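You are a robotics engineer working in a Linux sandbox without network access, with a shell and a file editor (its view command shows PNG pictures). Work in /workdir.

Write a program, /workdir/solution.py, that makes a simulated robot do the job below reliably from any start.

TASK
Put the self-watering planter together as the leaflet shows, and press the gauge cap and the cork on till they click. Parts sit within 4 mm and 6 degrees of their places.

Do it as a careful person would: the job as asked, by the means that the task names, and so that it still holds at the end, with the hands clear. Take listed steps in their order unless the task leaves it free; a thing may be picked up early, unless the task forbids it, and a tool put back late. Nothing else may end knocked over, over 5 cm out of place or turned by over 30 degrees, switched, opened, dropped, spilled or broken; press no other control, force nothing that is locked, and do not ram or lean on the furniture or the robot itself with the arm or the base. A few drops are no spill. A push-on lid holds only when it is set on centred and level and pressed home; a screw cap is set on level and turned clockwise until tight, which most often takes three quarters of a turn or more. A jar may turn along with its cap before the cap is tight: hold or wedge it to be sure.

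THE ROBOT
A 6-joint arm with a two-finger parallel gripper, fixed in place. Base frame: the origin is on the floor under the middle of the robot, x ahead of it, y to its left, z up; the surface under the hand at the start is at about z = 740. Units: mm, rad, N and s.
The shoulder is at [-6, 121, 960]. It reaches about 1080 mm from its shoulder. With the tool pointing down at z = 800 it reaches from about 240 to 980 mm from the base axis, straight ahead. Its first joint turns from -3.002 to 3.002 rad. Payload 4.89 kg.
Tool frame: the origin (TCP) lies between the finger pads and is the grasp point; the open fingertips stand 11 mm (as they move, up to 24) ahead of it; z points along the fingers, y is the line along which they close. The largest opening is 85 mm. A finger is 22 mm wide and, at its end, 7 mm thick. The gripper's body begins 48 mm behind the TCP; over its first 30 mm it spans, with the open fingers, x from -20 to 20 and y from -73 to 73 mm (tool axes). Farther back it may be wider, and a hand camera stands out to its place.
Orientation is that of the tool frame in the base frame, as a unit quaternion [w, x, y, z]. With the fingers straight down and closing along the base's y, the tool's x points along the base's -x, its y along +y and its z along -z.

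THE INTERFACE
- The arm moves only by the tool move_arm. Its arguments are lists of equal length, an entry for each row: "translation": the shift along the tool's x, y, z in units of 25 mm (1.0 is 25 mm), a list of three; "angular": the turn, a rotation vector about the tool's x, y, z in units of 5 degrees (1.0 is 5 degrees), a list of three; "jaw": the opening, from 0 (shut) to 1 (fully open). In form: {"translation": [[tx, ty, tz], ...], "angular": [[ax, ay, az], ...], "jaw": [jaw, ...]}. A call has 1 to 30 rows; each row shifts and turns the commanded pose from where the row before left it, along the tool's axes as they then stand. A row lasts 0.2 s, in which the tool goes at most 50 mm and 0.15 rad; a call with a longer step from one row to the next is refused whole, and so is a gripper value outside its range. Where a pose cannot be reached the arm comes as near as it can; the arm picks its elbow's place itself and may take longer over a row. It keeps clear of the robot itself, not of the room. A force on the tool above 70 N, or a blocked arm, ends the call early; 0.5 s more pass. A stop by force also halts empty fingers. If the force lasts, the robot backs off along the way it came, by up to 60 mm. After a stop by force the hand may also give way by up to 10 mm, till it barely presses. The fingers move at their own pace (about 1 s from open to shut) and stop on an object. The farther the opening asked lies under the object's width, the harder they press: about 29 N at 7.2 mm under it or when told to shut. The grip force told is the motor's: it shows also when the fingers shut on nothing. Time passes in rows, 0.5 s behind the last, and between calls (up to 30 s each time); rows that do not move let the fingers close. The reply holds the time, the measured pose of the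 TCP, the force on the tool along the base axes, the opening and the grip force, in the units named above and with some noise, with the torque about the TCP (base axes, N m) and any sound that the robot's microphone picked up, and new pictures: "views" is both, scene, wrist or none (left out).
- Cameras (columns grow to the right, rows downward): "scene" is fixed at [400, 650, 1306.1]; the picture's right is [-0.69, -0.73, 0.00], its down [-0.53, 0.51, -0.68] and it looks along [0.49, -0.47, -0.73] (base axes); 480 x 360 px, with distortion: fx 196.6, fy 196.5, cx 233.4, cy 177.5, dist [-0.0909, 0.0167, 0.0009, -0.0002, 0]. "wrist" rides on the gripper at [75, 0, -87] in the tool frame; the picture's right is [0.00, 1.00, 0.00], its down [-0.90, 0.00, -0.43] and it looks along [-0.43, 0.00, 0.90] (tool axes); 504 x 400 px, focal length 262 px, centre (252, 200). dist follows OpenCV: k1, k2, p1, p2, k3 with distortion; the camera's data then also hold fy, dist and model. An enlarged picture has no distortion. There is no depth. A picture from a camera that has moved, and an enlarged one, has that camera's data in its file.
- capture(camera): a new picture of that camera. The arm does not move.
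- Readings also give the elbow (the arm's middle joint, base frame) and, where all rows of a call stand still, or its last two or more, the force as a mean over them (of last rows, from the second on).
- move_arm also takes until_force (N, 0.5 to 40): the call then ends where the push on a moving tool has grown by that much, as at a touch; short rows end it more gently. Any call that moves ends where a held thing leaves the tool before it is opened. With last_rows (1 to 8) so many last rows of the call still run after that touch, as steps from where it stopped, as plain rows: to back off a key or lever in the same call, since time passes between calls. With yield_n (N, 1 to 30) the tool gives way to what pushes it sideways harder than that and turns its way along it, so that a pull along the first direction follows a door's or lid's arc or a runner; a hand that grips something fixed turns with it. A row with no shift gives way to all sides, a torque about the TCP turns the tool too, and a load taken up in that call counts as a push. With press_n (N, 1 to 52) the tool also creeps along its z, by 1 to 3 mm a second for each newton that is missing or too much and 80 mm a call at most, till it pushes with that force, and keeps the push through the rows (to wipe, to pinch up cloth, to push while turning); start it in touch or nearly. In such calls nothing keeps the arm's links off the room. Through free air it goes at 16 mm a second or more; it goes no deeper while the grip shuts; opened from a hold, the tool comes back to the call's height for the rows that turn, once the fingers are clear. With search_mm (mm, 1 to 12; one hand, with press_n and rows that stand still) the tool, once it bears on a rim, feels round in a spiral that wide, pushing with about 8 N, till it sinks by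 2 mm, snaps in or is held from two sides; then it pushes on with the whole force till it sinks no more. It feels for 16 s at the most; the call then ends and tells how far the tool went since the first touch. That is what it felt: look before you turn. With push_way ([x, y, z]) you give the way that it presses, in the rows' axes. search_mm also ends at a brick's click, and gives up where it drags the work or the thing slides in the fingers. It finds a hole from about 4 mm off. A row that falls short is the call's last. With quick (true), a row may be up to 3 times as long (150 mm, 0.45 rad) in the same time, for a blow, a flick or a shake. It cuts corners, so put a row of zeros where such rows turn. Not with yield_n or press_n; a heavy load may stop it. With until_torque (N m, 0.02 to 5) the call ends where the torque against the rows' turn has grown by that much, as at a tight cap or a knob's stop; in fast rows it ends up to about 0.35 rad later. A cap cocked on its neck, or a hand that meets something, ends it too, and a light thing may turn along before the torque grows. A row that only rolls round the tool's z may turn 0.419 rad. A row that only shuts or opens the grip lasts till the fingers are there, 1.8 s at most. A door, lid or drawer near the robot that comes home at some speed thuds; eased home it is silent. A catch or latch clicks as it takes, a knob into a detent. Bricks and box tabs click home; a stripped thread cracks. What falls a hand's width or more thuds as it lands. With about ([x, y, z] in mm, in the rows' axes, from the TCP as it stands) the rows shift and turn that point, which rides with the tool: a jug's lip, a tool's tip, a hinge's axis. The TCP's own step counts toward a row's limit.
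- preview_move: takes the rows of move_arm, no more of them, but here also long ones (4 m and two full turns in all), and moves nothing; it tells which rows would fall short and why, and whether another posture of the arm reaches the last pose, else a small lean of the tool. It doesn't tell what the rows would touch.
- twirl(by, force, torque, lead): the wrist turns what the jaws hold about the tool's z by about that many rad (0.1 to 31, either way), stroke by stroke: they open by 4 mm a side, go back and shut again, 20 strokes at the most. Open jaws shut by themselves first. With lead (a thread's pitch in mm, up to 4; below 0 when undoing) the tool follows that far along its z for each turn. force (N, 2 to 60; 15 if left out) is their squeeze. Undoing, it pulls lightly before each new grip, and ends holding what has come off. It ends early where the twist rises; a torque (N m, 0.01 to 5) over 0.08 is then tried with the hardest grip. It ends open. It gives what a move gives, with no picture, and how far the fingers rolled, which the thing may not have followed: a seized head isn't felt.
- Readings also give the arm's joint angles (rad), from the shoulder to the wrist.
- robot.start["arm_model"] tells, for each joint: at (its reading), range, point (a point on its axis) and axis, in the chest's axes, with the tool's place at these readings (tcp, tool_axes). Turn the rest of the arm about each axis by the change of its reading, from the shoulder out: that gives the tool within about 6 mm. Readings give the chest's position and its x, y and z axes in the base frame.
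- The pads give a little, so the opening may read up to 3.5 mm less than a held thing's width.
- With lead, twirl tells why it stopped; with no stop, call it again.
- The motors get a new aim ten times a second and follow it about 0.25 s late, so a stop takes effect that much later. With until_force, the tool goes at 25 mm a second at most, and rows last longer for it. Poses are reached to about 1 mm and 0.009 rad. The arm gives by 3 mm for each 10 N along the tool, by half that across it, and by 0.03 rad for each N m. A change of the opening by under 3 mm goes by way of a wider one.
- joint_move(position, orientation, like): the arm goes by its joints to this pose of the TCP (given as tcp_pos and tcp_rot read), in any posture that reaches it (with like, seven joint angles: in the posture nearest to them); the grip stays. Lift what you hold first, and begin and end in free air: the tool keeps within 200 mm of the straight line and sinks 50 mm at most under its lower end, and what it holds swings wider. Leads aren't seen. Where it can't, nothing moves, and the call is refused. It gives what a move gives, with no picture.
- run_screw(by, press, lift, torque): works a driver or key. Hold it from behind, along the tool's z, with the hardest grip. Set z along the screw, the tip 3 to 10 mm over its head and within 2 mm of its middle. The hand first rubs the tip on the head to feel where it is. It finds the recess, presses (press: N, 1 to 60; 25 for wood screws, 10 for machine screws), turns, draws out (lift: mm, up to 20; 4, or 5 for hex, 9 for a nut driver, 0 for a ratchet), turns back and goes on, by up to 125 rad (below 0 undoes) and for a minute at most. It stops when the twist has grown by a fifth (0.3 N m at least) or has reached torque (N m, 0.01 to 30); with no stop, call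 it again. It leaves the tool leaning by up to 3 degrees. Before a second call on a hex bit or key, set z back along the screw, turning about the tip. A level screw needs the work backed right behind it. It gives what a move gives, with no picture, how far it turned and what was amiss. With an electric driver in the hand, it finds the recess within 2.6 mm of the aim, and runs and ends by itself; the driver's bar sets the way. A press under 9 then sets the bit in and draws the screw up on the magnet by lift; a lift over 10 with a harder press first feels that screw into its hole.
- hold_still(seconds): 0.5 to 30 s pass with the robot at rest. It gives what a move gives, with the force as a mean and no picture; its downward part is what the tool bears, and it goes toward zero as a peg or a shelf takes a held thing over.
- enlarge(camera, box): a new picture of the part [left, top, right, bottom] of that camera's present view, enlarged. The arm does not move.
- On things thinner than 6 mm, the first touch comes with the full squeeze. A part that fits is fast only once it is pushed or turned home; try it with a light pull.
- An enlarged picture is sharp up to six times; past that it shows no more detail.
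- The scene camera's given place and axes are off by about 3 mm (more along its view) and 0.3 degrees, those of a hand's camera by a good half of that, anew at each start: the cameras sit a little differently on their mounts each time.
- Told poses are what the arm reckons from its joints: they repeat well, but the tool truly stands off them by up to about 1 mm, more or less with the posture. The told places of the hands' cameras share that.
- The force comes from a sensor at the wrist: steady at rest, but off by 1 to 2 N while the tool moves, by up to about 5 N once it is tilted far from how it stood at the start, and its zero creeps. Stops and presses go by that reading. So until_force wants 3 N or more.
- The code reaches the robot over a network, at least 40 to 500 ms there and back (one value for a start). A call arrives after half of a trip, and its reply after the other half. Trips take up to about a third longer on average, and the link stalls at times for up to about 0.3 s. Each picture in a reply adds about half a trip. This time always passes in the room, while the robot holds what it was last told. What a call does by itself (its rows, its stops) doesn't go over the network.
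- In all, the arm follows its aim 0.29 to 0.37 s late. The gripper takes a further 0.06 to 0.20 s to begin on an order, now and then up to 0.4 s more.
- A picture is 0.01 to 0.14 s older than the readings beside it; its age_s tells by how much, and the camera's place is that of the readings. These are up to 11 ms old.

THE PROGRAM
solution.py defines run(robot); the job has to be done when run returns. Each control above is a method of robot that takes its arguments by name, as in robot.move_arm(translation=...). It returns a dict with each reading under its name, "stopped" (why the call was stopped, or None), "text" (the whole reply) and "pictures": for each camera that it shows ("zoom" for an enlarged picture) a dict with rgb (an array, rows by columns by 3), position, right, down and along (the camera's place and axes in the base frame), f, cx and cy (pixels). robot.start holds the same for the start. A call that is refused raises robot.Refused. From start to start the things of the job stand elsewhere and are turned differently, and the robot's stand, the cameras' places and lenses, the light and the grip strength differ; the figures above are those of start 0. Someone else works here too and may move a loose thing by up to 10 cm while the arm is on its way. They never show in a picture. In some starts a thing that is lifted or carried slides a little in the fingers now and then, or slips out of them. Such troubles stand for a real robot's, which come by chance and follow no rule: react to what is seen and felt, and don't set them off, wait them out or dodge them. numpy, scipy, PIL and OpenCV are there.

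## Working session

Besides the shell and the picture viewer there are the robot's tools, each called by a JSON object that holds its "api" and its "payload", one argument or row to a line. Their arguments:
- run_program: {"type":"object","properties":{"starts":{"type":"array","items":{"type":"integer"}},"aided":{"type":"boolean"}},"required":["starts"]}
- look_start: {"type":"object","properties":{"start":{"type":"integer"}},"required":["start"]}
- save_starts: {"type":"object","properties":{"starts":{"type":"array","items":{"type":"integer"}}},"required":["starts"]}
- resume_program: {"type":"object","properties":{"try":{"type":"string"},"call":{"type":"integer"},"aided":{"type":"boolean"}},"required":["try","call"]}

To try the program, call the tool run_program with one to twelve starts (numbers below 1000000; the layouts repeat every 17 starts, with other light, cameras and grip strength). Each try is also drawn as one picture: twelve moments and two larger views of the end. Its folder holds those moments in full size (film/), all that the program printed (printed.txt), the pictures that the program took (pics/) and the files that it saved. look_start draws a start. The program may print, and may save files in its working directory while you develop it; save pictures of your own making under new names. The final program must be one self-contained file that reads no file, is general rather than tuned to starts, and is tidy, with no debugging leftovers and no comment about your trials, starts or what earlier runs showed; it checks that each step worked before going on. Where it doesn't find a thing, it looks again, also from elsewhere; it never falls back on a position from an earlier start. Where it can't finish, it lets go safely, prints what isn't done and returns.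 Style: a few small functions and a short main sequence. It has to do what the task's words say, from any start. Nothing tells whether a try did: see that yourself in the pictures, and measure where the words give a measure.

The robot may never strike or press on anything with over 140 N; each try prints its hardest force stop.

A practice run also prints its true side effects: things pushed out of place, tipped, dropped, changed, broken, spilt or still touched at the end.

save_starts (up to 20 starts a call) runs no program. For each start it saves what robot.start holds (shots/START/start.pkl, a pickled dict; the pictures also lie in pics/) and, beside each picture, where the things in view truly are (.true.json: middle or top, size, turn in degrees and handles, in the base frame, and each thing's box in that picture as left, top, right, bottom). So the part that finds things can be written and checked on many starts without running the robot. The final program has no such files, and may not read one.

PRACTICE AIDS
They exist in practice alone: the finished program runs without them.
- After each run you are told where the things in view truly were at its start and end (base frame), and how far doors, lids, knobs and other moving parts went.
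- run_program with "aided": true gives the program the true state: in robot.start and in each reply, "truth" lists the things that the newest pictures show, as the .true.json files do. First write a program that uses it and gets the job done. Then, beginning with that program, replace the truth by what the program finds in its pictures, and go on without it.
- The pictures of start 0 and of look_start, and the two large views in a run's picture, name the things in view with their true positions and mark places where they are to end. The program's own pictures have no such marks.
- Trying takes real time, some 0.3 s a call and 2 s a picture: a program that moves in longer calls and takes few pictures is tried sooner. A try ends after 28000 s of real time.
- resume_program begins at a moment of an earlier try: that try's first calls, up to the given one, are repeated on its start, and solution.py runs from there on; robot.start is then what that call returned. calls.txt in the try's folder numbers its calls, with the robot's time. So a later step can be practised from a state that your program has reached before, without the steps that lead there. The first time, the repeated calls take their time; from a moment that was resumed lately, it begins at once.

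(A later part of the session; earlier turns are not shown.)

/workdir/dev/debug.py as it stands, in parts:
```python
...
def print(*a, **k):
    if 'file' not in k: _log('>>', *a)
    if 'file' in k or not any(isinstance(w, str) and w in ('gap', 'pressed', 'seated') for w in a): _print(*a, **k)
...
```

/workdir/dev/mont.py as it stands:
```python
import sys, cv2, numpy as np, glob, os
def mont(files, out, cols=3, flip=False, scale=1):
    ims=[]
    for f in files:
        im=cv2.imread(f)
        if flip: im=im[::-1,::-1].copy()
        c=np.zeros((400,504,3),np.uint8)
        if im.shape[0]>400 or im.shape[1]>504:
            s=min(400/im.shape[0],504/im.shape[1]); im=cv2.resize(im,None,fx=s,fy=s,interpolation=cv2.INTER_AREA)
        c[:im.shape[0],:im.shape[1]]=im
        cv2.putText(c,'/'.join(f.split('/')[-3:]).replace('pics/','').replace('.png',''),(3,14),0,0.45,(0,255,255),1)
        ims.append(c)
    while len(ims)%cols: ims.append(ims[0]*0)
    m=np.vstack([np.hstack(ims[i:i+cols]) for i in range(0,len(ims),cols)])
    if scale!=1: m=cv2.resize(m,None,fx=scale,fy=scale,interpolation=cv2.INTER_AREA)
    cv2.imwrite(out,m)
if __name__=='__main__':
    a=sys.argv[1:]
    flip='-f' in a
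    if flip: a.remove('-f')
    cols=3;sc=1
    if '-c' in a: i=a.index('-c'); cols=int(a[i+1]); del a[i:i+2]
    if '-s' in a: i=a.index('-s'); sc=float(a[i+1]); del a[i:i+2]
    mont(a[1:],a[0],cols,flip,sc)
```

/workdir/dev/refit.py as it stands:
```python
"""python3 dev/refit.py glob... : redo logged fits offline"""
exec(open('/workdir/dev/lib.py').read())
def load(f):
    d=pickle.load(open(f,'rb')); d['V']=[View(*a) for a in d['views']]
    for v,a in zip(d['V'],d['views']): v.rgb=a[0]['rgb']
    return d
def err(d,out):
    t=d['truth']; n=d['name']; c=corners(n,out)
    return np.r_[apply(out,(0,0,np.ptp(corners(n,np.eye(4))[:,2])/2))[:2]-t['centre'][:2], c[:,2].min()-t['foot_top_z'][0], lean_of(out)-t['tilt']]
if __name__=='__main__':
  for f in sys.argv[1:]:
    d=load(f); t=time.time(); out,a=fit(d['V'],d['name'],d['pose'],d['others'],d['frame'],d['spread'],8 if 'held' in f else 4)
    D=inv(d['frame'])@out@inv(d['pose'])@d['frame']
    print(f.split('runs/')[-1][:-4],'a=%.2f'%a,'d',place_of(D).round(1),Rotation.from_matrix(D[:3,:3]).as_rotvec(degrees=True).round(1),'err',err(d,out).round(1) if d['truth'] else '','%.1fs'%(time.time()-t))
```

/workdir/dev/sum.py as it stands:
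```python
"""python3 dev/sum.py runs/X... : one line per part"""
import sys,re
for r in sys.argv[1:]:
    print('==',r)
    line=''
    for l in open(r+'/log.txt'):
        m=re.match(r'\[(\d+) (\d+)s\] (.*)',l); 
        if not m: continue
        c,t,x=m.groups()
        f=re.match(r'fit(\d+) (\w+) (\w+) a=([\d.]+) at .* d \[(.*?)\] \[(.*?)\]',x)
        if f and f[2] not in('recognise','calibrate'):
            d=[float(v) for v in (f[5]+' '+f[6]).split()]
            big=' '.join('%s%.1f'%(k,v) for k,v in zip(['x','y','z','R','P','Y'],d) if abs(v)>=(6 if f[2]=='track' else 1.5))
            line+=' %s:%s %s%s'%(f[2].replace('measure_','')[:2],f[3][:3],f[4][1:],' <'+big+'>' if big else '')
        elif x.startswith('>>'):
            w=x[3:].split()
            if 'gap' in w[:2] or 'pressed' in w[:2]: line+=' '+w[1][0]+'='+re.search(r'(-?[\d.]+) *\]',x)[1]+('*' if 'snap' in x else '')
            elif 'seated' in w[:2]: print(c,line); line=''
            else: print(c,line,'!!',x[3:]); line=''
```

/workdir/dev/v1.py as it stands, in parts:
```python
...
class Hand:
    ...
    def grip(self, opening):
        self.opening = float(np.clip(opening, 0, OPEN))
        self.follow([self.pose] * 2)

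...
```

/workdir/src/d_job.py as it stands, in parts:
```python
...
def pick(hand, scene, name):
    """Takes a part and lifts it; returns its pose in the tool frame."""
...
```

{"api": "run_program", "payload": {
  "starts": [0,2,3,5,6,7],
  "aided": true
}}

```text
start 0: the program ran to its end; ended at 374 s after 169 calls; force stops 0; side effects: none; picture: runs/015_start0/film.png
truly, at the start (base frame, mm): clay wick middle [615.0, 543.0, 758.0], turned -33.0 degrees; bamboo cover middle [635.0, 296.0, 758.0], turned -92.0 degrees; green potted succulent middle [504.0, -18.0, 795.0], turned 106.0 degrees; orange potted succulent middle [460.0, 153.0, 782.0], turned -141.0 degrees; blue potted succulent middle [728.0, -102.0, 789.0], turned 107.0 degrees; gauge tube middle [576.0, 21.0, 788.0], turned 140.0 degrees; red float middle [909.0, 49.0, 803.0], turned -128.0 degrees; gauge cap middle [860.0, 397.0, 765.0], turned -57.0 degrees; filler cork middle [827.0, 567.0, 755.0], turned -174.0 degrees
truly, at the end (base frame, mm): bamboo cover middle [770.0, 299.0, 827.0], turned -90.0 degrees; green potted succulent middle [771.0, 407.0, 840.0], turned 150.0 degrees; orange potted succulent middle [771.0, 339.0, 827.0], turned -96.0 degrees; blue potted succulent middle [770.0, 272.0, 834.0], turned 146.0 degrees; gauge tube middle [770.0, 172.0, 805.0], turned -175.0 degrees; red float middle [771.0, 172.0, 818.0], turned -83.0 degrees; gauge cap middle [770.0, 172.0, 871.0], turned -148.0 degrees; filler cork middle [770.0, 216.0, 845.0], turned -130.0 degrees; ceramic trough middle [770.0, 300.0, 777.0], turned -90.0 degrees; gauge holder middle [929.0, 74.0, 758.0], turned -128.0 degrees; planter leaflet middle [1034.0, 422.0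, 873.0], turned -86.0 degrees

start 2: the program ran to its end; ended at 364 s after 152 calls; force stops 0; side effects: planter pot orange is still touched; picture: runs/015_start2/film.png
truly, at the start (base frame, mm): clay wick middle [803.0, 567.0, 758.0], turned -24.0 degrees; bamboo cover middle [406.0, 208.0, 758.0], turned 8.0 degrees; green potted succulent middle [565.0, 11.0, 795.0], turned 129.0 degrees; orange potted succulent middle [643.0, -129.0, 782.0], turned -16.0 degrees; blue potted succulent middle [442.0, 24.0, 789.0], turned -96.0 degrees; gauge tube middle [539.0, -189.0, 788.0], turned 42.0 degrees; red float middle [771.0, -144.0, 803.0], turned -88.0 degrees; gauge cap middle [566.0, 331.0, 765.0], turned -83.0 degrees; filler cork middle [679.0, 351.0, 755.0], turned 163.0 degrees; ceramic trough middle [670.0, 150.0, 777.0], turned -90.0 degrees; gauge holder middle [771.0, -112.0, 758.0], turned -88.0 degrees
truly, at the end (base frame, mm): clay wick middle [670.0, 190.0, 765.0], turned 90.0 degrees; bamboo cover middle [670.0, 150.0, 827.0], turned -90.0 degrees; green potted succulent middle [672.0, 257.0, 840.0], turned 173.0 degrees; orange potted succulent middle [645.0, -92.0, 767.0], turned 50.0 degrees; blue potted succulent middle [442.0, 24.0, 789.0], turned -96.0 degrees; gauge tube middle [539.0, -189.0, 788.0], turned 42.0 degrees; red float middle [771.0, -144.0, 803.0], turned -88.0 degrees; gauge cap middle [566.0, 331.0, 765.0], turned -83.0 degrees; filler cork middle [679.0, 351.0, 755.0], turned 163.0 degrees; gauge holder middle [771.0, -112.0, 758.0], turned -88.0 degrees; ceramic trough middle [670.0, 150.0, 777.0], turned -90.0 degrees; planter leaflet middle [899.0, 234.0, 873.0], turned -88.0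 degrees
orange: the arm was stopped on its way (stopped in row 8: the held thing left th
located orange 0.05643778654554943
located orange 0.05123446718642288
located orange 0.06045760462970229
located orange 0.04959081280328981
orange: the fingers missed the orange
TROUBLE the fingers missed the orange

start 3: the program ran to its end; ended at 365 s after 165 calls; force stops 0; side effects: none; picture: runs/015_start3/film.png
truly, at the start (base frame, mm): clay wick middle [579.0, 605.0, 758.0], turned -129.0 degrees; bamboo cover middle [443.0, 367.0, 758.0], turned -26.0 degrees; green potted succulent middle [715.0, -51.0, 795.0], turned -95.0 degrees; orange potted succulent middle [526.0, 105.0, 782.0], turned 76.0 degrees; blue potted succulent middle [623.0, 8.0, 789.0], turned 66.0 degrees; gauge tube middle [581.0, -73.0, 788.0], turned -161.0 degrees; red float middle [792.0, -63.0, 803.0], turned -104.0 degrees; gauge cap middle [792.0, 679.0, 765.0], turned 44.0 degrees; filler cork middle [732.0, 564.0, 755.0], turned 141.0 degrees; gauge holder middle [800.0, -32.0, 758.0], turned -104.0 degrees
truly, at the end (base frame, mm): bamboo cover middle [720.0, 250.0, 827.0], turned -90.0 degrees; green potted succulent middle [720.0, 357.0, 840.0], turned -50.0 degrees; orange potted succulent middle [720.0, 290.0, 827.0], turned 121.0 degrees; blue potted succulent middle [720.0, 221.0, 834.0], turned 111.0 degrees; gauge tube middle [720.0, 122.0, 805.0], turned -117.0 degrees; red float middle [720.0, 121.0, 818.0], turned -59.0 degrees; gauge cap middle [720.0, 122.0, 871.0], turned 89.0 degrees; filler cork middle [720.0, 167.0, 846.0], turned -173.0 degrees; ceramic trough middle [720.0, 250.0, 777.0], turned -90.0 degrees; planter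 leaflet middle [951.0, 339.0, 873.0], turned -104.0 degrees; gauge holder middle [800.0, -32.0, 758.0], turned -104.0 degrees

start 5: the program ran to its end; ended at 234 s after 91 calls; force stops 0; side effects: planter pot blue is still touched; picture: runs/015_start5/film.png
truly, at the start (base frame, mm): clay wick middle [482.0, 529.0, 758.0], turned -9.0 degrees; bamboo cover middle [548.0, 189.0, 758.0], turned -41.0 degrees; green potted succulent middle [780.0, 82.0, 795.0], turned 56.0 degrees; orange potted succulent middle [587.0, -16.0, 782.0], turned 34.0 degrees; blue potted succulent middle [695.0, -91.0, 789.0], turned -86.0 degrees; gauge tube middle [883.0, 357.0, 788.0], turned 168.0 degrees; red float middle [909.0, 25.0, 803.0], turned -62.0 degrees; gauge cap middle [632.0, 444.0, 765.0], turned 111.0 degrees; filler cork middle [814.0, 517.0, 755.0], turned 86.0 degrees; ceramic trough middle [770.0, 300.0, 777.0], turned -90.0 degrees
truly, at the end (base frame, mm): bamboo cover middle [770.0, 299.0, 827.0], turned -90.0 degrees; green potted succulent middle [771.0, 407.0, 840.0], turned 85.0 degrees; orange potted succulent middle [771.0, 339.0, 827.0], turned 79.0 degrees; blue potted succulent middle [685.0, -85.0, 793.0], turned -93.0 degrees; gauge tube middle [883.0, 357.0, 788.0], turned 168.0 degrees; red float middle [909.0, 25.0, 803.0], turned -62.0 degrees; gauge cap middle [632.0, 444.0, 765.0], turned 111.0 degrees; filler cork middle [814.0, 517.0, 755.0], turned 86.0 degrees; gauge holder middle [894.0, 54.0, 758.0], turned -62.0 degrees; ceramic trough middle [770.0, 300.0, 777.0], turned -90.0 degrees
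blue: the arm was stopped on its way (stopped in row 5: the held thing left the 
TROUBLE the arm was stopped on its way (stopped in row 5: the held thing left the tool; the commanded pose is now the measured one)

start 6: the program ran to its end; ended at 268 s after 136 calls; force stops 0; side effects: planter tube is still touched; picture: runs/015_start6/film.png
truly, at the start (base frame, mm): clay wick middle [390.0, 564.0, 758.0], turned 138.0 degrees; bamboo cover middle [461.0, 213.0, 758.0], turned -79.0 degrees; green potted succulent middle [876.0, -92.0, 795.0], turned 141.0 degrees; orange potted succulent middle [683.0, -127.0, 782.0], turned 93.0 degrees; blue potted succulent middle [508.0, -60.0, 789.0], turned -99.0 degrees; gauge tube middle [713.0, -262.0, 788.0], turned -126.0 degrees; red float middle [773.0, -101.0, 803.0], turned -85.0 degrees; gauge cap middle [679.0, 463.0, 765.0], turned -53.0 degrees; filler cork middle [642.0, 399.0, 755.0], turned 4.0 degrees; gauge holder middle [770.0, -69.0, 758.0], turned -85.0 degrees
truly, at the end (base frame, mm): bamboo cover middle [671.0, 150.0, 827.0], turned -90.0 degrees; green potted succulent middle [671.0, 258.0, 840.0], turned -173.0 degrees; orange potted succulent middle [672.0, 190.0, 827.0], turned 138.0 degrees; blue potted succulent middle [671.0, 122.0, 834.0], turned -54.0 degrees; gauge tube middle [672.0, 23.0, 885.0], turned -81.0 degrees; red float middle [773.0, -101.0, 803.0], turned -85.0 degrees; gauge cap middle [679.0, 463.0, 765.0], turned -53.0 degrees; filler cork middle [642.0, 399.0, 755.0], turned 4.0 degrees; ceramic trough middle [670.0, 150.0, 777.0], turned -90.0 degrees; gauge holder middle [770.0, -69.0, 758.0], turned -85.0 degrees; planter leaflet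 middle [879.0, 317.0, 873.0], turned -80.0 degrees
tube: the tube won't go in
TROUBLE the tube won't go in

start 7: the program ran to its end; ended at 104 s after 41 calls; force stops 0; side effects: planter wick is still touched; picture: runs/015_start7/film.png
truly, at the start (base frame, mm): clay wick middle [796.0, 602.0, 758.0], turned 35.0 degrees; bamboo cover middle [432.0, 92.0, 758.0], turned 25.0 degrees; green potted succulent middle [654.0, -78.0, 795.0], turned 89.0 degrees; orange potted succulent middle [862.0, -108.0, 782.0], turned 178.0 degrees; blue potted succulent middle [489.0, -207.0, 789.0], turned 67.0 degrees; gauge tube middle [497.0, -104.0, 788.0], turned 118.0 degrees; red float middle [785.0, -50.0, 803.0], turned -88.0 degrees; gauge cap middle [384.0, 424.0, 765.0], turned -26.0 degrees; filler cork middle [523.0, 267.0, 755.0], turned -31.0 degrees
truly, at the end (base frame, mm): clay wick middle [670.0, 242.0, 829.0], turned 92.0 degrees; bamboo cover middle [432.0, 92.0, 758.0], turned 25.0 degrees; green potted succulent middle [654.0, -78.0, 795.0], turned 89.0 degrees; orange potted succulent middle [862.0, -108.0, 782.0], turned 178.0 degrees; blue potted succulent middle [489.0, -207.0, 789.0], turned 67.0 degrees; gauge tube middle [497.0, -104.0, 788.0], turned 118.0 degrees; red float middle [785.0, -50.0, 803.0], turned -88.0 degrees; gauge cap middle [384.0, 424.0, 765.0], turned -26.0 degrees; filler cork middle [523.0, 267.0, 755.0], turned -31.0 degrees; ceramic trough middle [670.0, 200.0, 777.0], turned -90.0 degrees; planter leaflet middle [939.0, 205.0, 873.0], turned -91.0 degrees; gauge holder middle [784.0, -18.0, 758.0], turned -88.0 degrees
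wick: the wick won't go in
TROUBLE the wick won't go in
```

```bash
cd /workdir && python3 dev/sum.py runs/015_start*; grep -n -B7 -A3 "held thing left" runs/015_start2/log.txt | cut -c1-200 | head -14;  grep -B9 -A1 "held thing left" runs/015_start5/log.txt | cut -c1-200 | head -14
```

```text
== runs/015_start0
33  tr:wic .97 tr:tro .77 he:wic .89 g=0.7 pl:wic .90
48  tr:cov .77 tr:tro .83 he:cov .76 g=0. pl:cov .79
65  tr:gre .82 tr:cov .73 he:gre .80 g=-0.4 pl:gre .85
80  tr:ora .82 tr:cov .70 he:ora .77 g=-0.3 pl:ora .82
101  tr:blu .79 tr:cov .72 he:blu .78 g=4.7 he:blu .74 <z4.9> g=-0.5 pl:blu .86
118  tr:tub .80 tr:cov .71 he:tub .77 g=-0.2 pl:tub .75
134  tr:flo .74 tr:cov .72 he:flo .75 g=-1. pl:flo .67 <x-2.5 z2.1 P2.3>
151  tr:cap .68 tr:cov .77 he:cap .73 g=1.3 p=-0.* pl:cap .80
168  tr:cor .67 tr:cov .73 he:cor .65 <P2.1> g=3.6 p=-1.3* pl:cor .65
== runs/015_start2
32  tr:wic .90 tr:tro .77 he:wic .72 <z4.3 P5.0> g=-0. pl:wic .89 <x-6.6 z-2.2 P-3.0>
48  tr:cov .72 tr:tro .72 he:cov .70 g=0.7 pl:cov .76
63  tr:gre .74 tr:cov .65 he:gre .73 g=-0.1 pl:gre .77
71  tr:ora .80 !! orange: the arm was stopped on its way (stopped in row 8: the held thing left th
87  !! located orange 0.05643778654554943
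107  tr:ora .26 !! located orange 0.05123446718642288
129  tr:ora .26 <y-7.7> !! located orange 0.06045760462970229
149  tr:ora .26 <x-8.9 y-9.3> !! located orange 0.04959081280328981
152  !! orange: the fingers missed the orange
152  !! TROUBLE the fingers missed the orange
== runs/015_start3
32  tr:wic .93 tr:tro .84 he:wic .93 g=1. pl:wic .84
48  tr:cov .77 tr:tro .82 he:cov .76 g=0.6 pl:cov .83
63  tr:gre .75 tr:cov .75 he:gre .74 g=0.1 pl:gre .85
78  tr:ora .79 tr:cov .69 he:ora .77 g=-0.3 pl:ora .85
95  tr:blu .80 tr:cov .75 he:blu .77 g=-0.4 pl:blu .84
111  tr:tub .77 tr:cov .70 he:tub .79 g=0.3 pl:tub .79
128  tr:flo .74 tr:cov .73 he:flo .76 g=0.3 pl:flo .77 <x1.9 z2.6>
145  tr:cap .61 tr:cov .76 he:cap .66 g=1.2 p=0.1* pl:cap .83
164  tr:cor .79 tr:cov .68 he:cor .75 <P-1.6> g=3.5 p=-1.7* pl:cor .85 <z-2.1 P1.6>
== runs/015_start5
33  tr:wic .93 tr:tro .83 he:wic .93 g=0.7 pl:wic .86
48  tr:cov .76 tr:tro .73 he:cov .73 g=0.6 pl:cov .78
63  tr:gre .75 tr:cov .75 he:gre .71 g=-0.1 pl:gre .82
84  tr:ora .81 tr:cov .67 he:ora .70 <z-3.8> g=3.9 he:ora .77 <x-1.8 z3.7> g=-0.1 pl:ora .82
91  tr:blu .76 !! blue: the arm was stopped on its way (stopped in row 5: the held thing left the 
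91  !! TROUBLE the arm was stopped on its way (stopped in row 5: the held thing left the tool; the commanded pose is now the measured one)
== runs/015_start6
36  tr:wic .96 tr:tro .77 he:wic .90 g=2.8 pl:wic .81
61  tr:cov .76 tr:tro .82 he:cov .74 g=5.2 he:cov .76 g=4.9 he:cov .75 g=2.3 pl:cov .79
77  tr:gre .76 tr:cov .75 he:gre .76 <z-1.7> g=1.7 pl:gre .83
93  tr:ora .79 tr:cov .71 he:ora .77 g=-0.5 pl:ora .82
111  tr:blu .74 tr:cov .68 he:blu .75 g=-0.3 pl:blu .83
136  tr:tub .76 tr:cov .72 he:tub .75 g=66. he:tub .74 g=67. he:tub .75 g=66.9 !! tube: the tube won't go in
136  !! TROUBLE the tube won't go in
== runs/015_start7
41  tr:wic .80 tr:tro .78 he:wic .70 <x6.0 P-10.3> g=30.5 he:wic .68 <z-5.1> g=35.3 he:wic .69 g=35.3 !! wick: the wick won't go in
41  !! TROUBLE the wick won't go in
108-[66 170s] fit040 track orange a=0.80 at [ 643.4 -127.6  740. ] yaw -0.0 d [0.9 2.3 0. ] [0. 0. 0.] err [0.42 1.44] dz 0.0
109-[67 172s]       mv 2  [643.5, -127.7, 848.3] F [-0.7, -0.1, 0.1] w 76.0   
110-[68 175s]       mv 9 {'until_force': 6} [643.7, -127.4, 803.6] F [-0.5, 0.0, 0.2] w 76.0   
111-[69 177s]       mv 2  [643.8, -127.4, 803.7] F [-0.2, 0.0, 0.2] w 56.4   
112-[70 179s]    truth orange [643.0, -129.0, 782.0] -> [643.0, -128.0, 824.0] -11.0 0 [783.0, 866.0]
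113-[70 179s]       mv 5  [643.6, -127.4, 853.5] F [-0.5, -0.5, -1.7] w 56.0   
114-[71 181s]    truth orange [643.0, -128.0, 824.0] -> [634.0, -81.0, 767.0] 51.0 79 [727.0, 808.0]
115:[71 181s]       mv 13  [653.8, -6.3, 940.5] F [0.3, 0.2, -1.3] w 0.0  stopped in row 8: the held thing left the tool; the commanded pose is now the measured one 
116:[71 181s] >> orange: the arm was stopped on its way (stopped in row 8: the held thing left th
117-[72 183s]       mv 5  [652.5, -10.9, 1080.7] F [-0.1, -0.1, -0.1] w 85.3   
118-[73 185s]       mv 2  [654.3, -5.8, 1079.4] F [-0.2, 0.1, -0.4] w 85.3   
119-[74 190s]       mv 20  [654.3, -5.9, 1079.5] F [-0.3, -0.1, -0.1] w 85.3   
[84 217s] fit045 place orange a=0.82 at [770.  338.5 784.7] yaw -90.3 d [ 0.8  0.8 -0.3] [ 0.2 -0.1 -0. ] err [-1.12 -0.44] dz -0.4
[84 217s] >> orange seated [ 0.8  0.8 -0.3] 0.2 0.82
[85 222s]       mv 14  [695.1, -89.9, 879.4] F [0.7, 0.7, 0.2] w 76.0   
[86 224s]       mv 2  [697.5, -89.7, 878.6] F [0.5, 1.3, -0.2] w 76.0   
[87 224s] fit046 track blue a=0.76 at [694.4 -90.  740. ] yaw -0.0 d [-2.1  0.1  0. ] [0. 0. 0.] err [-0.63  0.95] dz 0.0
[88 226s]       mv 2  [694.2, -90.1, 847.9] F [-0.3, 0.9, 0.0] w 76.0   
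[89 229s]       mv 9 {'until_force': 6} [694.1, -90.1, 803.7] F [0.0, 0.8, 0.7] w 76.0   
[90 231s]       mv 2  [694.1, -90.1, 803.9] F [0.1, 1.1, 1.0] w 56.8   
[91 234s]    truth blue [694.0, -90.0, 789.0] -> [685.0, -85.0, 793.0] -93.0 16 [734.0, 851.0]
[91 234s]       mv 5  [694.2, -89.7, 857.0] F [0.1, 1.7, 1.0] w 5.1  stopped in row 5: the held thing left the tool; the commanded pose is now the measured one 
[91 234s] >> blue: the arm was stopped on its way (stopped in row 5: the held thing left the 
[91 234s] >> TROUBLE the arm was stopped on its way (stopped in row 5: the held thing left the tool; the commanded pose is now the measured one)
[91 234s] cpu 37.084934352000005
```

```bash
cd /workdir && sed -n '/track wick/,$p' runs/015_start7/log.txt | cut -c1-170; echo; sed -n '/track wick/,/cover seated/p' runs/015_start6/log.txt | cut -c1-170
```

```text
[19 59s] fit025 track wick a=0.80 at [795.2 603.  740. ] yaw -145.1 d [0.4 2.2 0. ] [0.  0.  0.1] err [-0.83  1.01] dz 1.0
[20 60s]       mv 2  [769.1, 584.9, 836.9] F [-0.2, 0.2, 0.4] w 50.4   
[21 63s]       mv 9 {'until_force': 6} [768.6, 584.1, 792.7] F [-0.1, 0.3, 0.5] w 50.4   
[22 64s]       mv 2  [768.6, 584.1, 792.8] F [0.1, 0.9, -0.1] w 30.0   
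[23 66s]    truth wick [796.0, 603.0, 759.0] -> [795.0, 602.0, 808.0] 35.0 0 [789.0, 827.0]
[23 66s]       mv 5  [768.0, 583.8, 842.6] F [-0.2, 0.4, -3.2] w 30.0   
[24 70s]    truth wick [795.0, 602.0, 808.0] -> [580.0, 239.0, 948.0] 90.0 4 [923.0, 973.0]
[24 70s]       mv 15  [579.6, 206.8, 985.6] F [0.3, 0.5, -3.1] w 30.0   
[25 71s]       mv 2  [580.5, 208.4, 987.9] F [-0.3, 0.3, -3.4] w 30.0   
[26 71s] fit026 track trough a=0.78 at [669.9 201.4 740. ] yaw -89.9 d [0.2 0.7 0. ] [ 0.  0. -0.] err [-0.12  1.4 ] dz 0.0
[27 73s]    truth wick [580.0, 240.0, 950.0] -> [669.0, 241.0, 860.0] 90.0 4 [834.0, 885.0]
[27 73s]       mv 7  [669.3, 208.7, 897.4] F [0.1, 0.4, -3.0] w 30.0   
[28 73s] fit027 measure_held wick a=0.70 at [669.4 241.2 850.7] yaw -90.6 d [ 6.   0.3 -0.9] [ -0.  -10.3   0.7] err [ 0.48 -3.  ] dz 0.6
[29 75s]    truth wick [669.0, 241.0, 860.0] -> [670.0, 242.0, 828.0] 90.0 14 [786.0, 870.0]
[29 75s]       mv 5  [669.8, 217.2, 870.9] F [-0.5, 0.5, -2.6] w 30.0   
[30 81s]    truth wick [670.0, 242.0, 828.0] -> [670.0, 243.0, 787.0] 91.0 14 [747.0, 827.0]
[30 81s]       mv 30 {'until_force': 6} [670.8, 218.4, 829.3] F [-0.2, 0.4, -2.8] w 30.0  stopped in row 28: the force on the tool changed by as much as was asked; the co
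[30 81s] >> wick gap [ 1.   0.6 30.5]
[31 83s]    truth wick [670.0, 243.0, 787.0] -> [670.0, 243.0, 834.0] 91.0 14 [793.0, 875.0]
[31 83s]       mv 6  [669.9, 218.5, 876.8] F [-0.4, 0.1, -3.4] w 30.0   
[32 84s]    truth wick [670.0, 243.0, 834.0] -> [670.0, 243.0, 855.0] 91.0 14 [814.0, 895.0]
[32 84s]       mv 2  [669.8, 218.2, 897.0] F [-0.3, -0.1, -2.9] w 30.0   
[33 84s] fit028 measure_held wick a=0.68 at [669.7 242.9 850.5] yaw -90.4 d [-0.6  0.  -5.1] [-0.  -0.2  0.6] err [-0.17 -0.19] dz 36.8
[34 86s]    truth wick [670.0, 243.0, 855.0] -> [669.0, 242.0, 823.0] 91.0 14 [782.0, 864.0]
[34 86s]       mv 5  [669.9, 216.9, 865.6] F [-0.2, 0.1, -2.6] w 30.0   
[35 92s]    truth wick [669.0, 242.0, 823.0] -> [670.0, 242.0, 787.0] 91.0 13 [747.0, 827.0]
[35 92s]       mv 30 {'until_force': 6} [670.6, 216.5, 829.0] F [-0.1, 0.7, -2.5] w 30.0  stopped in row 25: the force on the tool changed by as much as was asked; the co
[35 92s] >> wick gap [ 0.7 -0.5 35.3]
[36 93s]    truth wick [670.0, 242.0, 787.0] -> [670.0, 243.0, 829.0] 91.0 14 [788.0, 870.0]
[36 93s]       mv 6  [670.7, 217.7, 871.4] F [-0.2, 0.5, -3.3] w 30.0   
[37 94s]    truth wick [670.0, 243.0, 829.0] -> [669.0, 242.0, 849.0] 91.0 14 [808.0, 890.0]
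[37 94s]       mv 2  [669.5, 216.9, 891.3] F [-0.2, 0.5, -3.2] w 30.0   
[38 94s] fit029 measure_held wick a=0.69 at [669.4 241.4 844.8] yaw -90.1 d [-0.1  0.  -0.2] [0.  0.  0.2] err [ 0.42 -0.56] dz 37.7
[39 96s]    truth wick [669.0, 242.0, 849.0] -> [670.0, 242.0, 823.0] 91.0 14 [783.0, 864.0]
[39 96s]       mv 4  [670.0, 217.0, 865.9] F [-0.4, 0.2, -2.6] w 30.0   
[40 102s]    truth wick [670.0, 242.0, 823.0] -> [671.0, 242.0, 786.0] 92.0 13 [747.0, 826.0]
[40 102s]       mv 30 {'until_force': 6} [671.1, 216.7, 828.8] F [-0.1, 0.2, -3.0] w 30.0  stopped in row 25: the force on the tool changed by as much as was asked; the c
[40 102s] >> wick gap [ 1.2 -0.1 35.3]
[41 104s]    truth wick [671.0, 242.0, 786.0] -> [670.0, 242.0, 829.0] 92.0 14 [788.0, 869.0]
[41 104s]       mv 6  [670.9, 217.6, 871.1] F [-0.8, 0.1, -3.0] w 30.0   
[41 104s] >> wick: the wick won't go in
[41 104s] >> TROUBLE the wick won't go in
[41 104s] cpu 29.440855831

[22 67s] fit026 track wick a=0.96 at [390.8 565.  740. ] yaw 138.4 d [-0.6  3.5  0. ] [0.  0.  0.2] err [0.75 1.01] dz 1.0
[23 68s]       mv 2  [383.6, 571.4, 835.7] F [-0.5, 0.1, -0.3] w 50.4   
[24 71s]       mv 9 {'until_force': 6} [382.8, 572.0, 790.9] F [-0.5, 0.1, -0.1] w 50.4   
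[25 72s]       mv 2  [382.9, 572.1, 791.0] F [-0.4, 0.6, 0.3] w 29.9   
[26 74s]    truth wick [391.0, 564.0, 759.0] -> [390.0, 564.0, 809.0] 138.0 0 [790.0, 827.0]
[26 74s]       mv 5  [382.3, 571.7, 841.0] F [-0.7, 0.3, -3.6] w 29.9   
[27 79s]    truth wick [390.0, 564.0, 809.0] -> [581.0, 191.0, 954.0] -90.0 0 [935.0, 972.0]
[27 79s]       mv 22  [581.3, 179.1, 986.0] F [-0.5, 0.5, -3.5] w 29.9   
[28 79s] fit027 track trough a=0.77 at [670.2 149.9 740. ] yaw -89.9 d [-0.4  0.   0. ] [0. 0. 0.] err [ 0.17 -0.15] dz 0.0
[29 82s]    truth wick [581.0, 191.0, 954.0] -> [670.0, 191.0, 864.0] -90.0 0 [845.0, 883.0]
[29 82s]       mv 7  [670.4, 180.1, 896.5] F [-0.9, 0.3, -3.2] w 29.9   
[30 82s] fit028 measure_held wick a=0.90 at [670.  191.7 846.2] yaw -90.0 d [-0.6  0.5 -0.6] [-0.  -1.   0.3] err [-0.02  0.41] dz 0.9
[31 83s]    truth wick [670.0, 191.0, 864.0] -> [670.0, 190.0, 837.0] -90.0 1 [818.0, 857.0]
[31 83s]       mv 4  [670.5, 178.8, 870.0] F [0.0, 0.4, -3.8] w 29.9   
[32 90s]    truth wick [670.0, 190.0, 837.0] -> [670.0, 189.0, 785.0] -90.0 1 [765.0, 806.0]
[32 90s]       mv 30 {'until_force': 6} [670.9, 178.5, 818.1] F [-0.2, 0.1, -3.1] w 29.9   
[33 94s]    truth wick [670.0, 189.0, 785.0] -> [671.0, 189.0, 767.0] -90.0 1 [747.0, 788.0]
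[33 94s]       mv 16 {'until_force': 6} [671.3, 178.1, 800.2] F [-0.2, 1.1, -3.7] w 29.9  stopped in row 14: the force on the tool changed by as much as was asked; the co
[33 94s] >> wick gap [ 0.6 -0.9  2.8]
[34 95s]       mv 2  [671.0, 177.2, 800.4] F [-0.2, 0.5, -0.5] w 37.5   
[35 97s]       mv 10  [670.5, 177.8, 927.7] F [-0.4, 0.4, -0.4] w 37.5   
[36 97s] fit029 place wick a=0.81 at [670.7 188.5 746.5] yaw -89.7 d [ 1.3  0.6 -0.5] [-0.   0.4  0.2] err [-0.29 -0.59] dz -0.2
[36 97s] >> wick seated [ 1.3  0.6 -0.5] 0.4 0.81
[37 101s]       mv 15  [461.0, 216.9, 844.7] F [-0.1, -0.2, -0.5] w 41.6   
[38 101s] fit030 track cover a=0.76 at [460.9 213.8 740. ] yaw -78.7 d [-0.7  2.6  0. ] [0.  0.  0.2] err [-0.05  0.84] dz 0.0
[39 103s]       mv 2  [459.1, 219.6, 814.5] F [-0.2, 0.1, -0.3] w 41.6   
[40 106s]       mv 10 {'until_force': 6} [460.3, 219.3, 769.1] F [0.2, 0.3, -0.8] w 41.6   
[41 108s]       mv 2  [460.2, 219.3, 769.1] F [0.3, 0.5, -0.4] w 20.7   
[42 109s]    truth cover [460.0, 213.0, 758.0] -> [461.0, 213.0, 808.0] -79.0 0 [790.0, 827.0]
[42 109s]       mv 5  [460.5, 219.2, 819.3] F [-1.0, 0.1, -2.0] w 20.7   
[43 113s]    truth cover [461.0, 213.0, 808.0] -> [740.0, 150.0, 954.0] -90.0 0 [935.0, 972.0]
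[43 113s]       mv 13  [739.8, 156.1, 964.3] F [-0.3, 0.0, -2.2] w 20.7   
[44 113s] fit031 track trough a=0.82 at [670.6 149.8 740. ] yaw -89.9 d [ 0.4 -0.   0. ] [ 0.  0. -0.] err [ 0.57 -0.2 ] dz 0.0
[45 115s]    truth cover [740.0, 150.0, 954.0] -> [670.0, 150.0, 864.0] -90.0 1 [844.0, 884.0]
[45 115s]       mv 6  [670.3, 155.9, 874.5] F [-0.2, 0.3, -2.1] w 20.7   
[46 115s] fit032 measure_held cover a=0.74 at [670.  151.2 845.8] yaw -89.8 d [-0.1  1.  -0.5] [-0.5 -0.  -0.1] err [0.03 0.95] dz -0.4
[47 117s]    truth cover [670.0, 150.0, 864.0] -> [671.0, 149.0, 837.0] -90.0 0 [819.0, 855.0]
[47 117s]       mv 4  [671.3, 155.0, 847.6] F [0.0, 0.2, -2.1] w 20.7   
[48 119s]    truth cover [671.0, 149.0, 837.0] -> [671.0, 149.0, 832.0] -90.0 0 [814.0, 850.0]
[48 119s]       mv 9 {'until_force': 6} [671.2, 155.1, 842.8] F [-1.0, 0.1, -0.5] w 20.7  stopped in row 6: the force on the tool changed by as much as was asked; the com
[48 119s] >> cover gap [0.4 0.2 5.2]
[49 120s]    truth cover [671.0, 149.0, 832.0] -> [671.0, 149.0, 842.0] -90.0 0 [824.0, 860.0]
[49 120s]       mv 3  [671.1, 155.0, 852.9] F [-0.4, -0.2, -2.7] w 20.7   
[50 121s]    truth cover [671.0, 149.0, 842.0] -> [671.0, 149.0, 864.0] -90.0 0 [845.0, 882.0]
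[50 121s]       mv 2  [671.1, 155.1, 874.2] F [0.1, 0.0, -2.3] w 20.7   
[51 121s] fit033 measure_held cover a=0.76 at [670.5 149.9 845.8] yaw -89.7 d [ 0.3 -0.1 -0.2] [-0.  -0.1 -0.1] err [-0.48  0.88] dz 0.2
[52 124s]    truth cover [671.0, 149.0, 864.0] -> [671.0, 149.0, 837.0] -90.0 0 [818.0, 856.0]
[52 124s]       mv 4  [670.8, 154.9, 847.6] F [-0.4, 0.1, -2.0] w 20.7   
[53 126s]    truth cover [671.0, 149.0, 837.0] -> [671.0, 149.0, 832.0] -90.0 0 [813.0, 850.0]
[53 126s]       mv 9 {'until_force': 6} [671.4, 155.2, 842.3] F [-1.0, 0.3, -0.1] w 20.7  stopped in row 6: the force on the tool changed by as much as was asked; the com
[53 126s] >> cover gap [0.3 0.1 4.9]
[54 127s]    truth cover [671.0, 149.0, 832.0] -> [670.0, 149.0, 842.0] -90.0 0 [824.0, 861.0]
[54 127s]       mv 3  [671.1, 155.1, 853.1] F [-0.5, 0.0, -2.6] w 20.7   
[55 128s]    truth cover [670.0, 149.0, 842.0] -> [671.0, 149.0, 863.0] -90.0 0 [845.0, 881.0]
[55 128s]       mv 2  [671.6, 155.0, 873.8] F [-0.6, 0.0, -2.5] w 20.7   
[56 128s] fit034 measure_held cover a=0.75 at [671.4 149.7 845.5] yaw -90.1 d [-0.2 -0.  -0.1] [-0.1  0.   0. ] err [0.33 0.72] dz 0.2
[57 130s]    truth cover [671.0, 149.0, 863.0] -> [670.0, 148.0, 836.0] -90.0 0 [818.0, 855.0]
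[57 130s]       mv 4  [670.5, 154.2, 847.2] F [-0.3, 0.1, -2.1] w 20.7   
[58 132s]    truth cover [670.0, 148.0, 836.0] -> [670.0, 150.0, 829.0] -90.0 0 [810.0, 848.0]
[58 132s]       mv 9 {'until_force': 6} [670.9, 155.7, 839.6] F [-0.8, 0.1, -2.3] w 20.7  stopped in row 7: the force on the tool changed by as much as was asked; the com
[58 132s] >> cover gap [0.  0.6 2.3]
[59 134s]       mv 2  [670.4, 154.8, 839.7] F [0.1, -0.1, -0.5] w 28.1   
[60 136s]       mv 6  [670.2, 155.7, 905.8] F [0.3, 0.1, -0.7] w 28.1   
[61 136s] fit035 place cover a=0.79 at [670.8 151.1 809.1] yaw -89.9 d [-1.3  0.2  0.1] [ 0.3 -0.2  0. ] err [-0.27  1.14] dz -0.6
[61 136s] >> cover seated [-1.3  0.2  0.1] 0.3 0.79
```

```bash
cd /workdir && grep -h "mount" runs/015_start*/log.txt runs/014*/log.txt; sed -n '/track tube/,/tube gap/p' runs/015_start6/log.txt | cut -c1-170;  python3 dev/mont.py -c 3 -s 1.0 /tmp/m.png runs/015_start7/f*held*.jpg runs/015_start2/f*held_wick.jpg runs/015_start6/f05[0-9]*cover.jpg runs/015_start6/f02[0-2]*.jpg; ls runs/015_start6/*.jpg
```

```text
[16 54s] mount [-0.96 -0.04 -1.41] [0. 0. 0.] trough [770.14 299.82 740.  ] -89.97130585950887
[16 59s] mount [ 1.18  1.46 -2.14] [0. 0. 0.] trough [669.88 150.56 740.  ] -89.9972917537089
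[16 56s] mount [-2.31 -0.08 -2.49] [0. 0. 0.] trough [719.67 250.31 740.  ] -90.03599760668398
[16 60s] mount [-0.13  0.05 -6.15] [0. 0. 0.] trough [769.66 299.51 740.  ] -89.93872874576185
[19 60s] mount [ 1.75  0.55 -2.92] [0. 0. 0.] trough [670.61 149.85 740.  ] -89.94476693318937
[17 54s] mount [ 1.51  1.13 -1.95] [0. 0. 0.] trough [669.71 200.73 740.  ] -89.85221882488092
[16 51s] mount [ 1.69  1.62 -2.39] [0. 0. 0.] trough [720.17 200.44 740.  ] -89.87791780210944
[114 236s] fit048 track tube a=0.76 at [ 713.4 -261.4  740. ] yaw -0.0 d [-1.4  1.2  0. ] [0. 0. 0.] err [0.38 0.63] dz 0.0
[115 237s]       mv 2  [713.3, -262.1, 880.2] F [-0.1, 0.1, -0.8] w 49.2   
[116 240s]       mv 10 {'until_force': 6} [713.4, -261.9, 835.1] F [0.0, 0.6, -0.3] w 49.2   
[117 242s]       mv 2  [713.4, -262.0, 835.0] F [-0.2, 0.3, 0.3] w 30.4   
[118 243s]    truth tube [713.0, -262.0, 788.0] -> [713.0, -260.0, 838.0] -126.0 0 [790.0, 886.0]
[118 243s]       mv 5  [713.5, -261.0, 884.7] F [0.0, 0.1, -1.1] w 30.4   
[119 246s]    truth tube [713.0, -260.0, 838.0] -> [669.0, 22.0, 996.0] -81.0 0 [948.0, 1044.0]
[119 246s]       mv 11  [669.3, 20.9, 1043.2] F [-0.2, 0.3, -0.5] w 30.4   
[120 247s]       mv 2  [670.6, 21.4, 1042.0] F [-0.2, 0.1, -0.5] w 30.4   
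[121 247s] fit049 track cover a=0.72 at [670.9 150.2 809. ] yaw -89.9 d [0.3 0.1 0. ] [-0.  -0.   0.2] err [-0.09  0.25] dz 0.0
[122 250s]    truth tube [670.0, 22.0, 995.0] -> [671.0, 22.0, 905.0] -81.0 0 [856.0, 953.0]
[122 250s]       mv 5  [670.8, 21.6, 951.7] F [-0.5, 0.2, -0.6] w 30.4   
[123 250s] fit050 measure_held tube a=0.75 at [671.   22.2 856.3] yaw 45.3 d [-0.1  1.   0.4] [ 0.3 -0.3  0. ] err [-0.46  0.14] dz 0.2
[124 252s]    truth tube [671.0, 22.0, 905.0] -> [672.0, 23.0, 880.0] -81.0 0 [832.0, 928.0]
[124 252s]       mv 4  [671.8, 22.3, 926.9] F [-0.3, 0.0, -0.6] w 30.4   
[125 254s]    truth tube [672.0, 23.0, 880.0] -> [671.0, 23.0, 871.0] -81.0 0 [823.0, 919.0]
[125 254s]       mv 30 {'until_force': 6} [671.7, 22.2, 918.4] F [-0.7, 0.0, -0.5] w 30.4  stopped in row 8: the force on the tool changed by as much as was asked; the co
[125 254s] >> tube gap [-0.2  0.4 66. ]
runs/015_start6/f023_calibrate_trough.jpg
runs/015_start6/f024_calibrate_trough.jpg
runs/015_start6/f025_calibrate_trough.jpg
runs/015_start6/f026_track_wick.jpg
runs/015_start6/f027_track_trough.jpg
runs/015_start6/f028_measure_held_wick.jpg
runs/015_start6/f029_place_wick.jpg
runs/015_start6/f030_track_cover.jpg
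runs/015_start6/f031_track_trough.jpg
runs/015_start6/f032_measure_held_cover.jpg
runs/015_start6/f033_measure_held_cover.jpg
runs/015_start6/f034_measure_held_cover.jpg
runs/015_start6/f035_place_cover.jpg
runs/015_start6/f036_track_green.jpg
runs/015_start6/f037_track_cover.jpg
runs/015_start6/f038_measure_held_green.jpg
runs/015_start6/f039_place_green.jpg
runs/015_start6/f040_track_orange.jpg
runs/015_start6/f041_track_cover.jpg
runs/015_start6/f042_measure_held_orange.jpg
runs/015_start6/f043_place_orange.jpg
runs/015_start6/f044_track_blue.jpg
runs/015_start6/f045_track_cover.jpg
runs/015_start6/f046_measure_held_blue.jpg
runs/015_start6/f047_place_blue.jpg
runs/015_start6/f048_track_tube.jpg
runs/015_start6/f049_track_cover.jpg
runs/015_start6/f050_measure_held_tube.jpg
runs/015_start6/f051_measure_held_tube.jpg
runs/015_start6/f052_measure_held_tube.jpg[ WARN:0@0.033] global loadsave.cpp:275 findDecoder imread_('runs/015_start6/f05[0-9]*cover.jpg'): can't open/read file: check file path/integrity
Traceback (most recent call last):
  File "/workdir/dev/mont.py", line 24, in <module>
    mont(a[1:],a[0],cols,flip,sc)
    ~~~~^^^^^^^^^^^^^^^^^^^^^^^^^
  File "/workdir/dev/mont.py", line 8, in mont
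    if im.shape[0]>400 or im.shape[1]>504:
       ^^^^^^^^
AttributeError: 'NoneType' object has no attribute 'shape'
```

```bash
cd /workdir
python3 dev/mont.py -c 3 -s 1.0 /tmp/m.png runs/015_start7/f*held*.jpg runs/015_start2/f*held_wick.jpg runs/015_start5/f*held_orange.jpg
```

```text
(no output)
```

View /tmp/m.png

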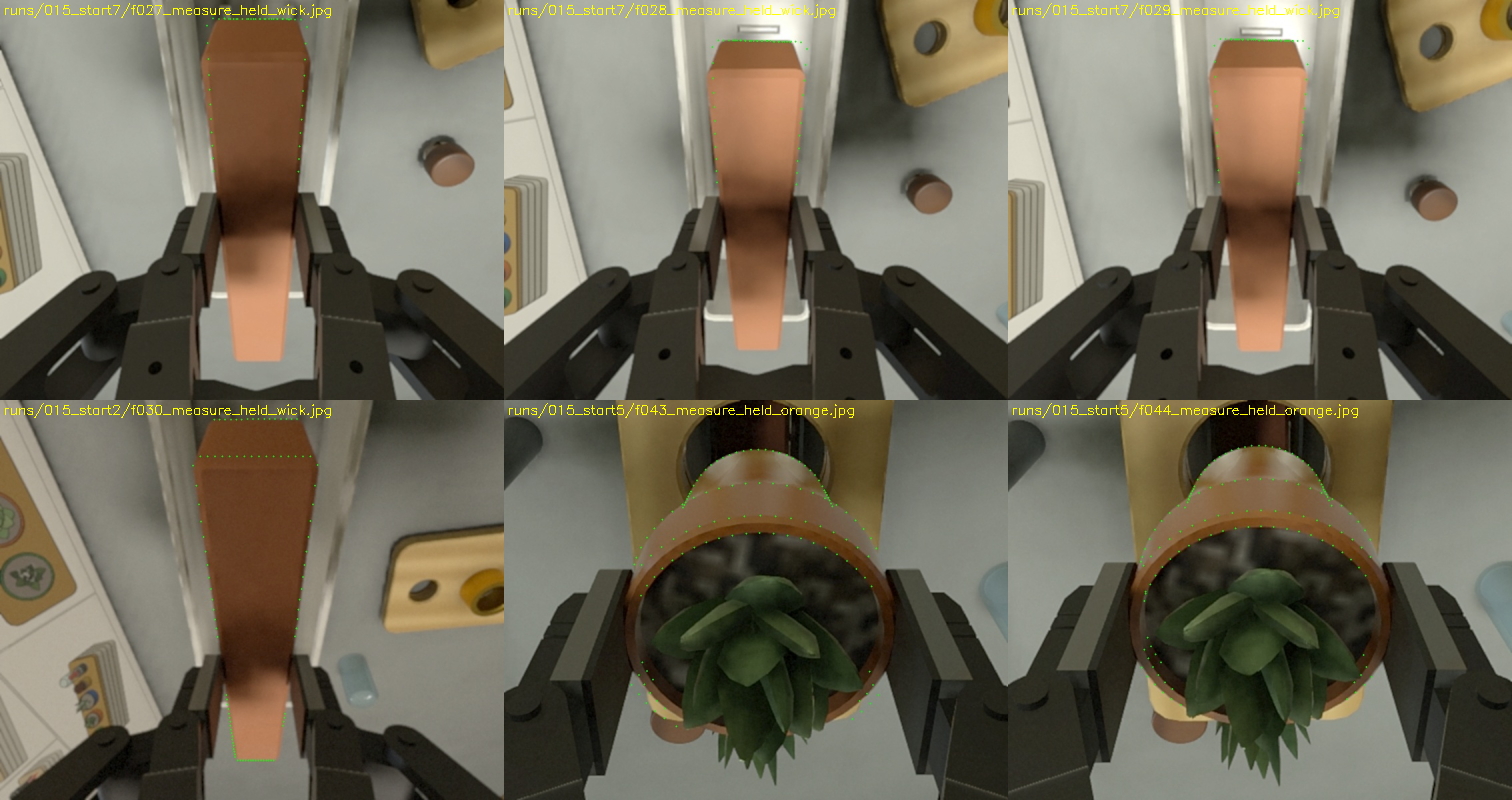

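```bash
cd /workdir && cat > /tmp/t2.py <<'EOF'
exec(open('/workdir/dev/refit.py').read().split("if __name__")[0])
fs=['runs/015_start7/f027_measure_held_wick.pkl']+[glob.glob('runs/015_start3/f*held_%s.pkl'%n)[0] for n in ('cover','wick','float')]+[glob.glob('runs/015_start3/f*%s.pkl'%n)[0] for n in ('track_cover','calibrate_trough')]
for i,f in enumerate(fs):
    d=load(f); v=d['V'][0]
    im=np.clip((v.rgb[:,:,::-1]/255.)**.5*255,0,255).astype(np.uint8)
    cs,_=cv2.findContours((v.free==0).astype(np.uint8),cv2.RETR_LIST,cv2.CHAIN_APPROX_NONE); cv2.drawContours(im,cs,-1,(0,255,0),1)
    cv2.imwrite('/tmp/k%d.png'%i,im); print(f,d['views'][0][2],v.f,v.centre)
EOF
OMP_NUM_THREADS=1 python3 /tmp/t2.py; python3 dev/mont.py -c 3 /tmp/m.png /tmp/k[0-5].png
```

```text
runs/015_start7/f027_measure_held_wick.pkl 30.0 335.0 [259.2 162.4]
runs/015_start3/f028_measure_held_cover.pkl 20.7 261.9 [251.5 199.5]
runs/015_start3/f024_measure_held_wick.pkl 30.0 280.8 [244.  187.2]
runs/015_start3/f048_measure_held_float.pkl 12.9 781.0 [241.1 142.8]
runs/015_start3/f055_track_cover.pkl 31.5 403.6 [249.2 200.3]
runs/015_start3/f021_calibrate_trough.pkl 85.2 261.9 [251.5 199.5]
```

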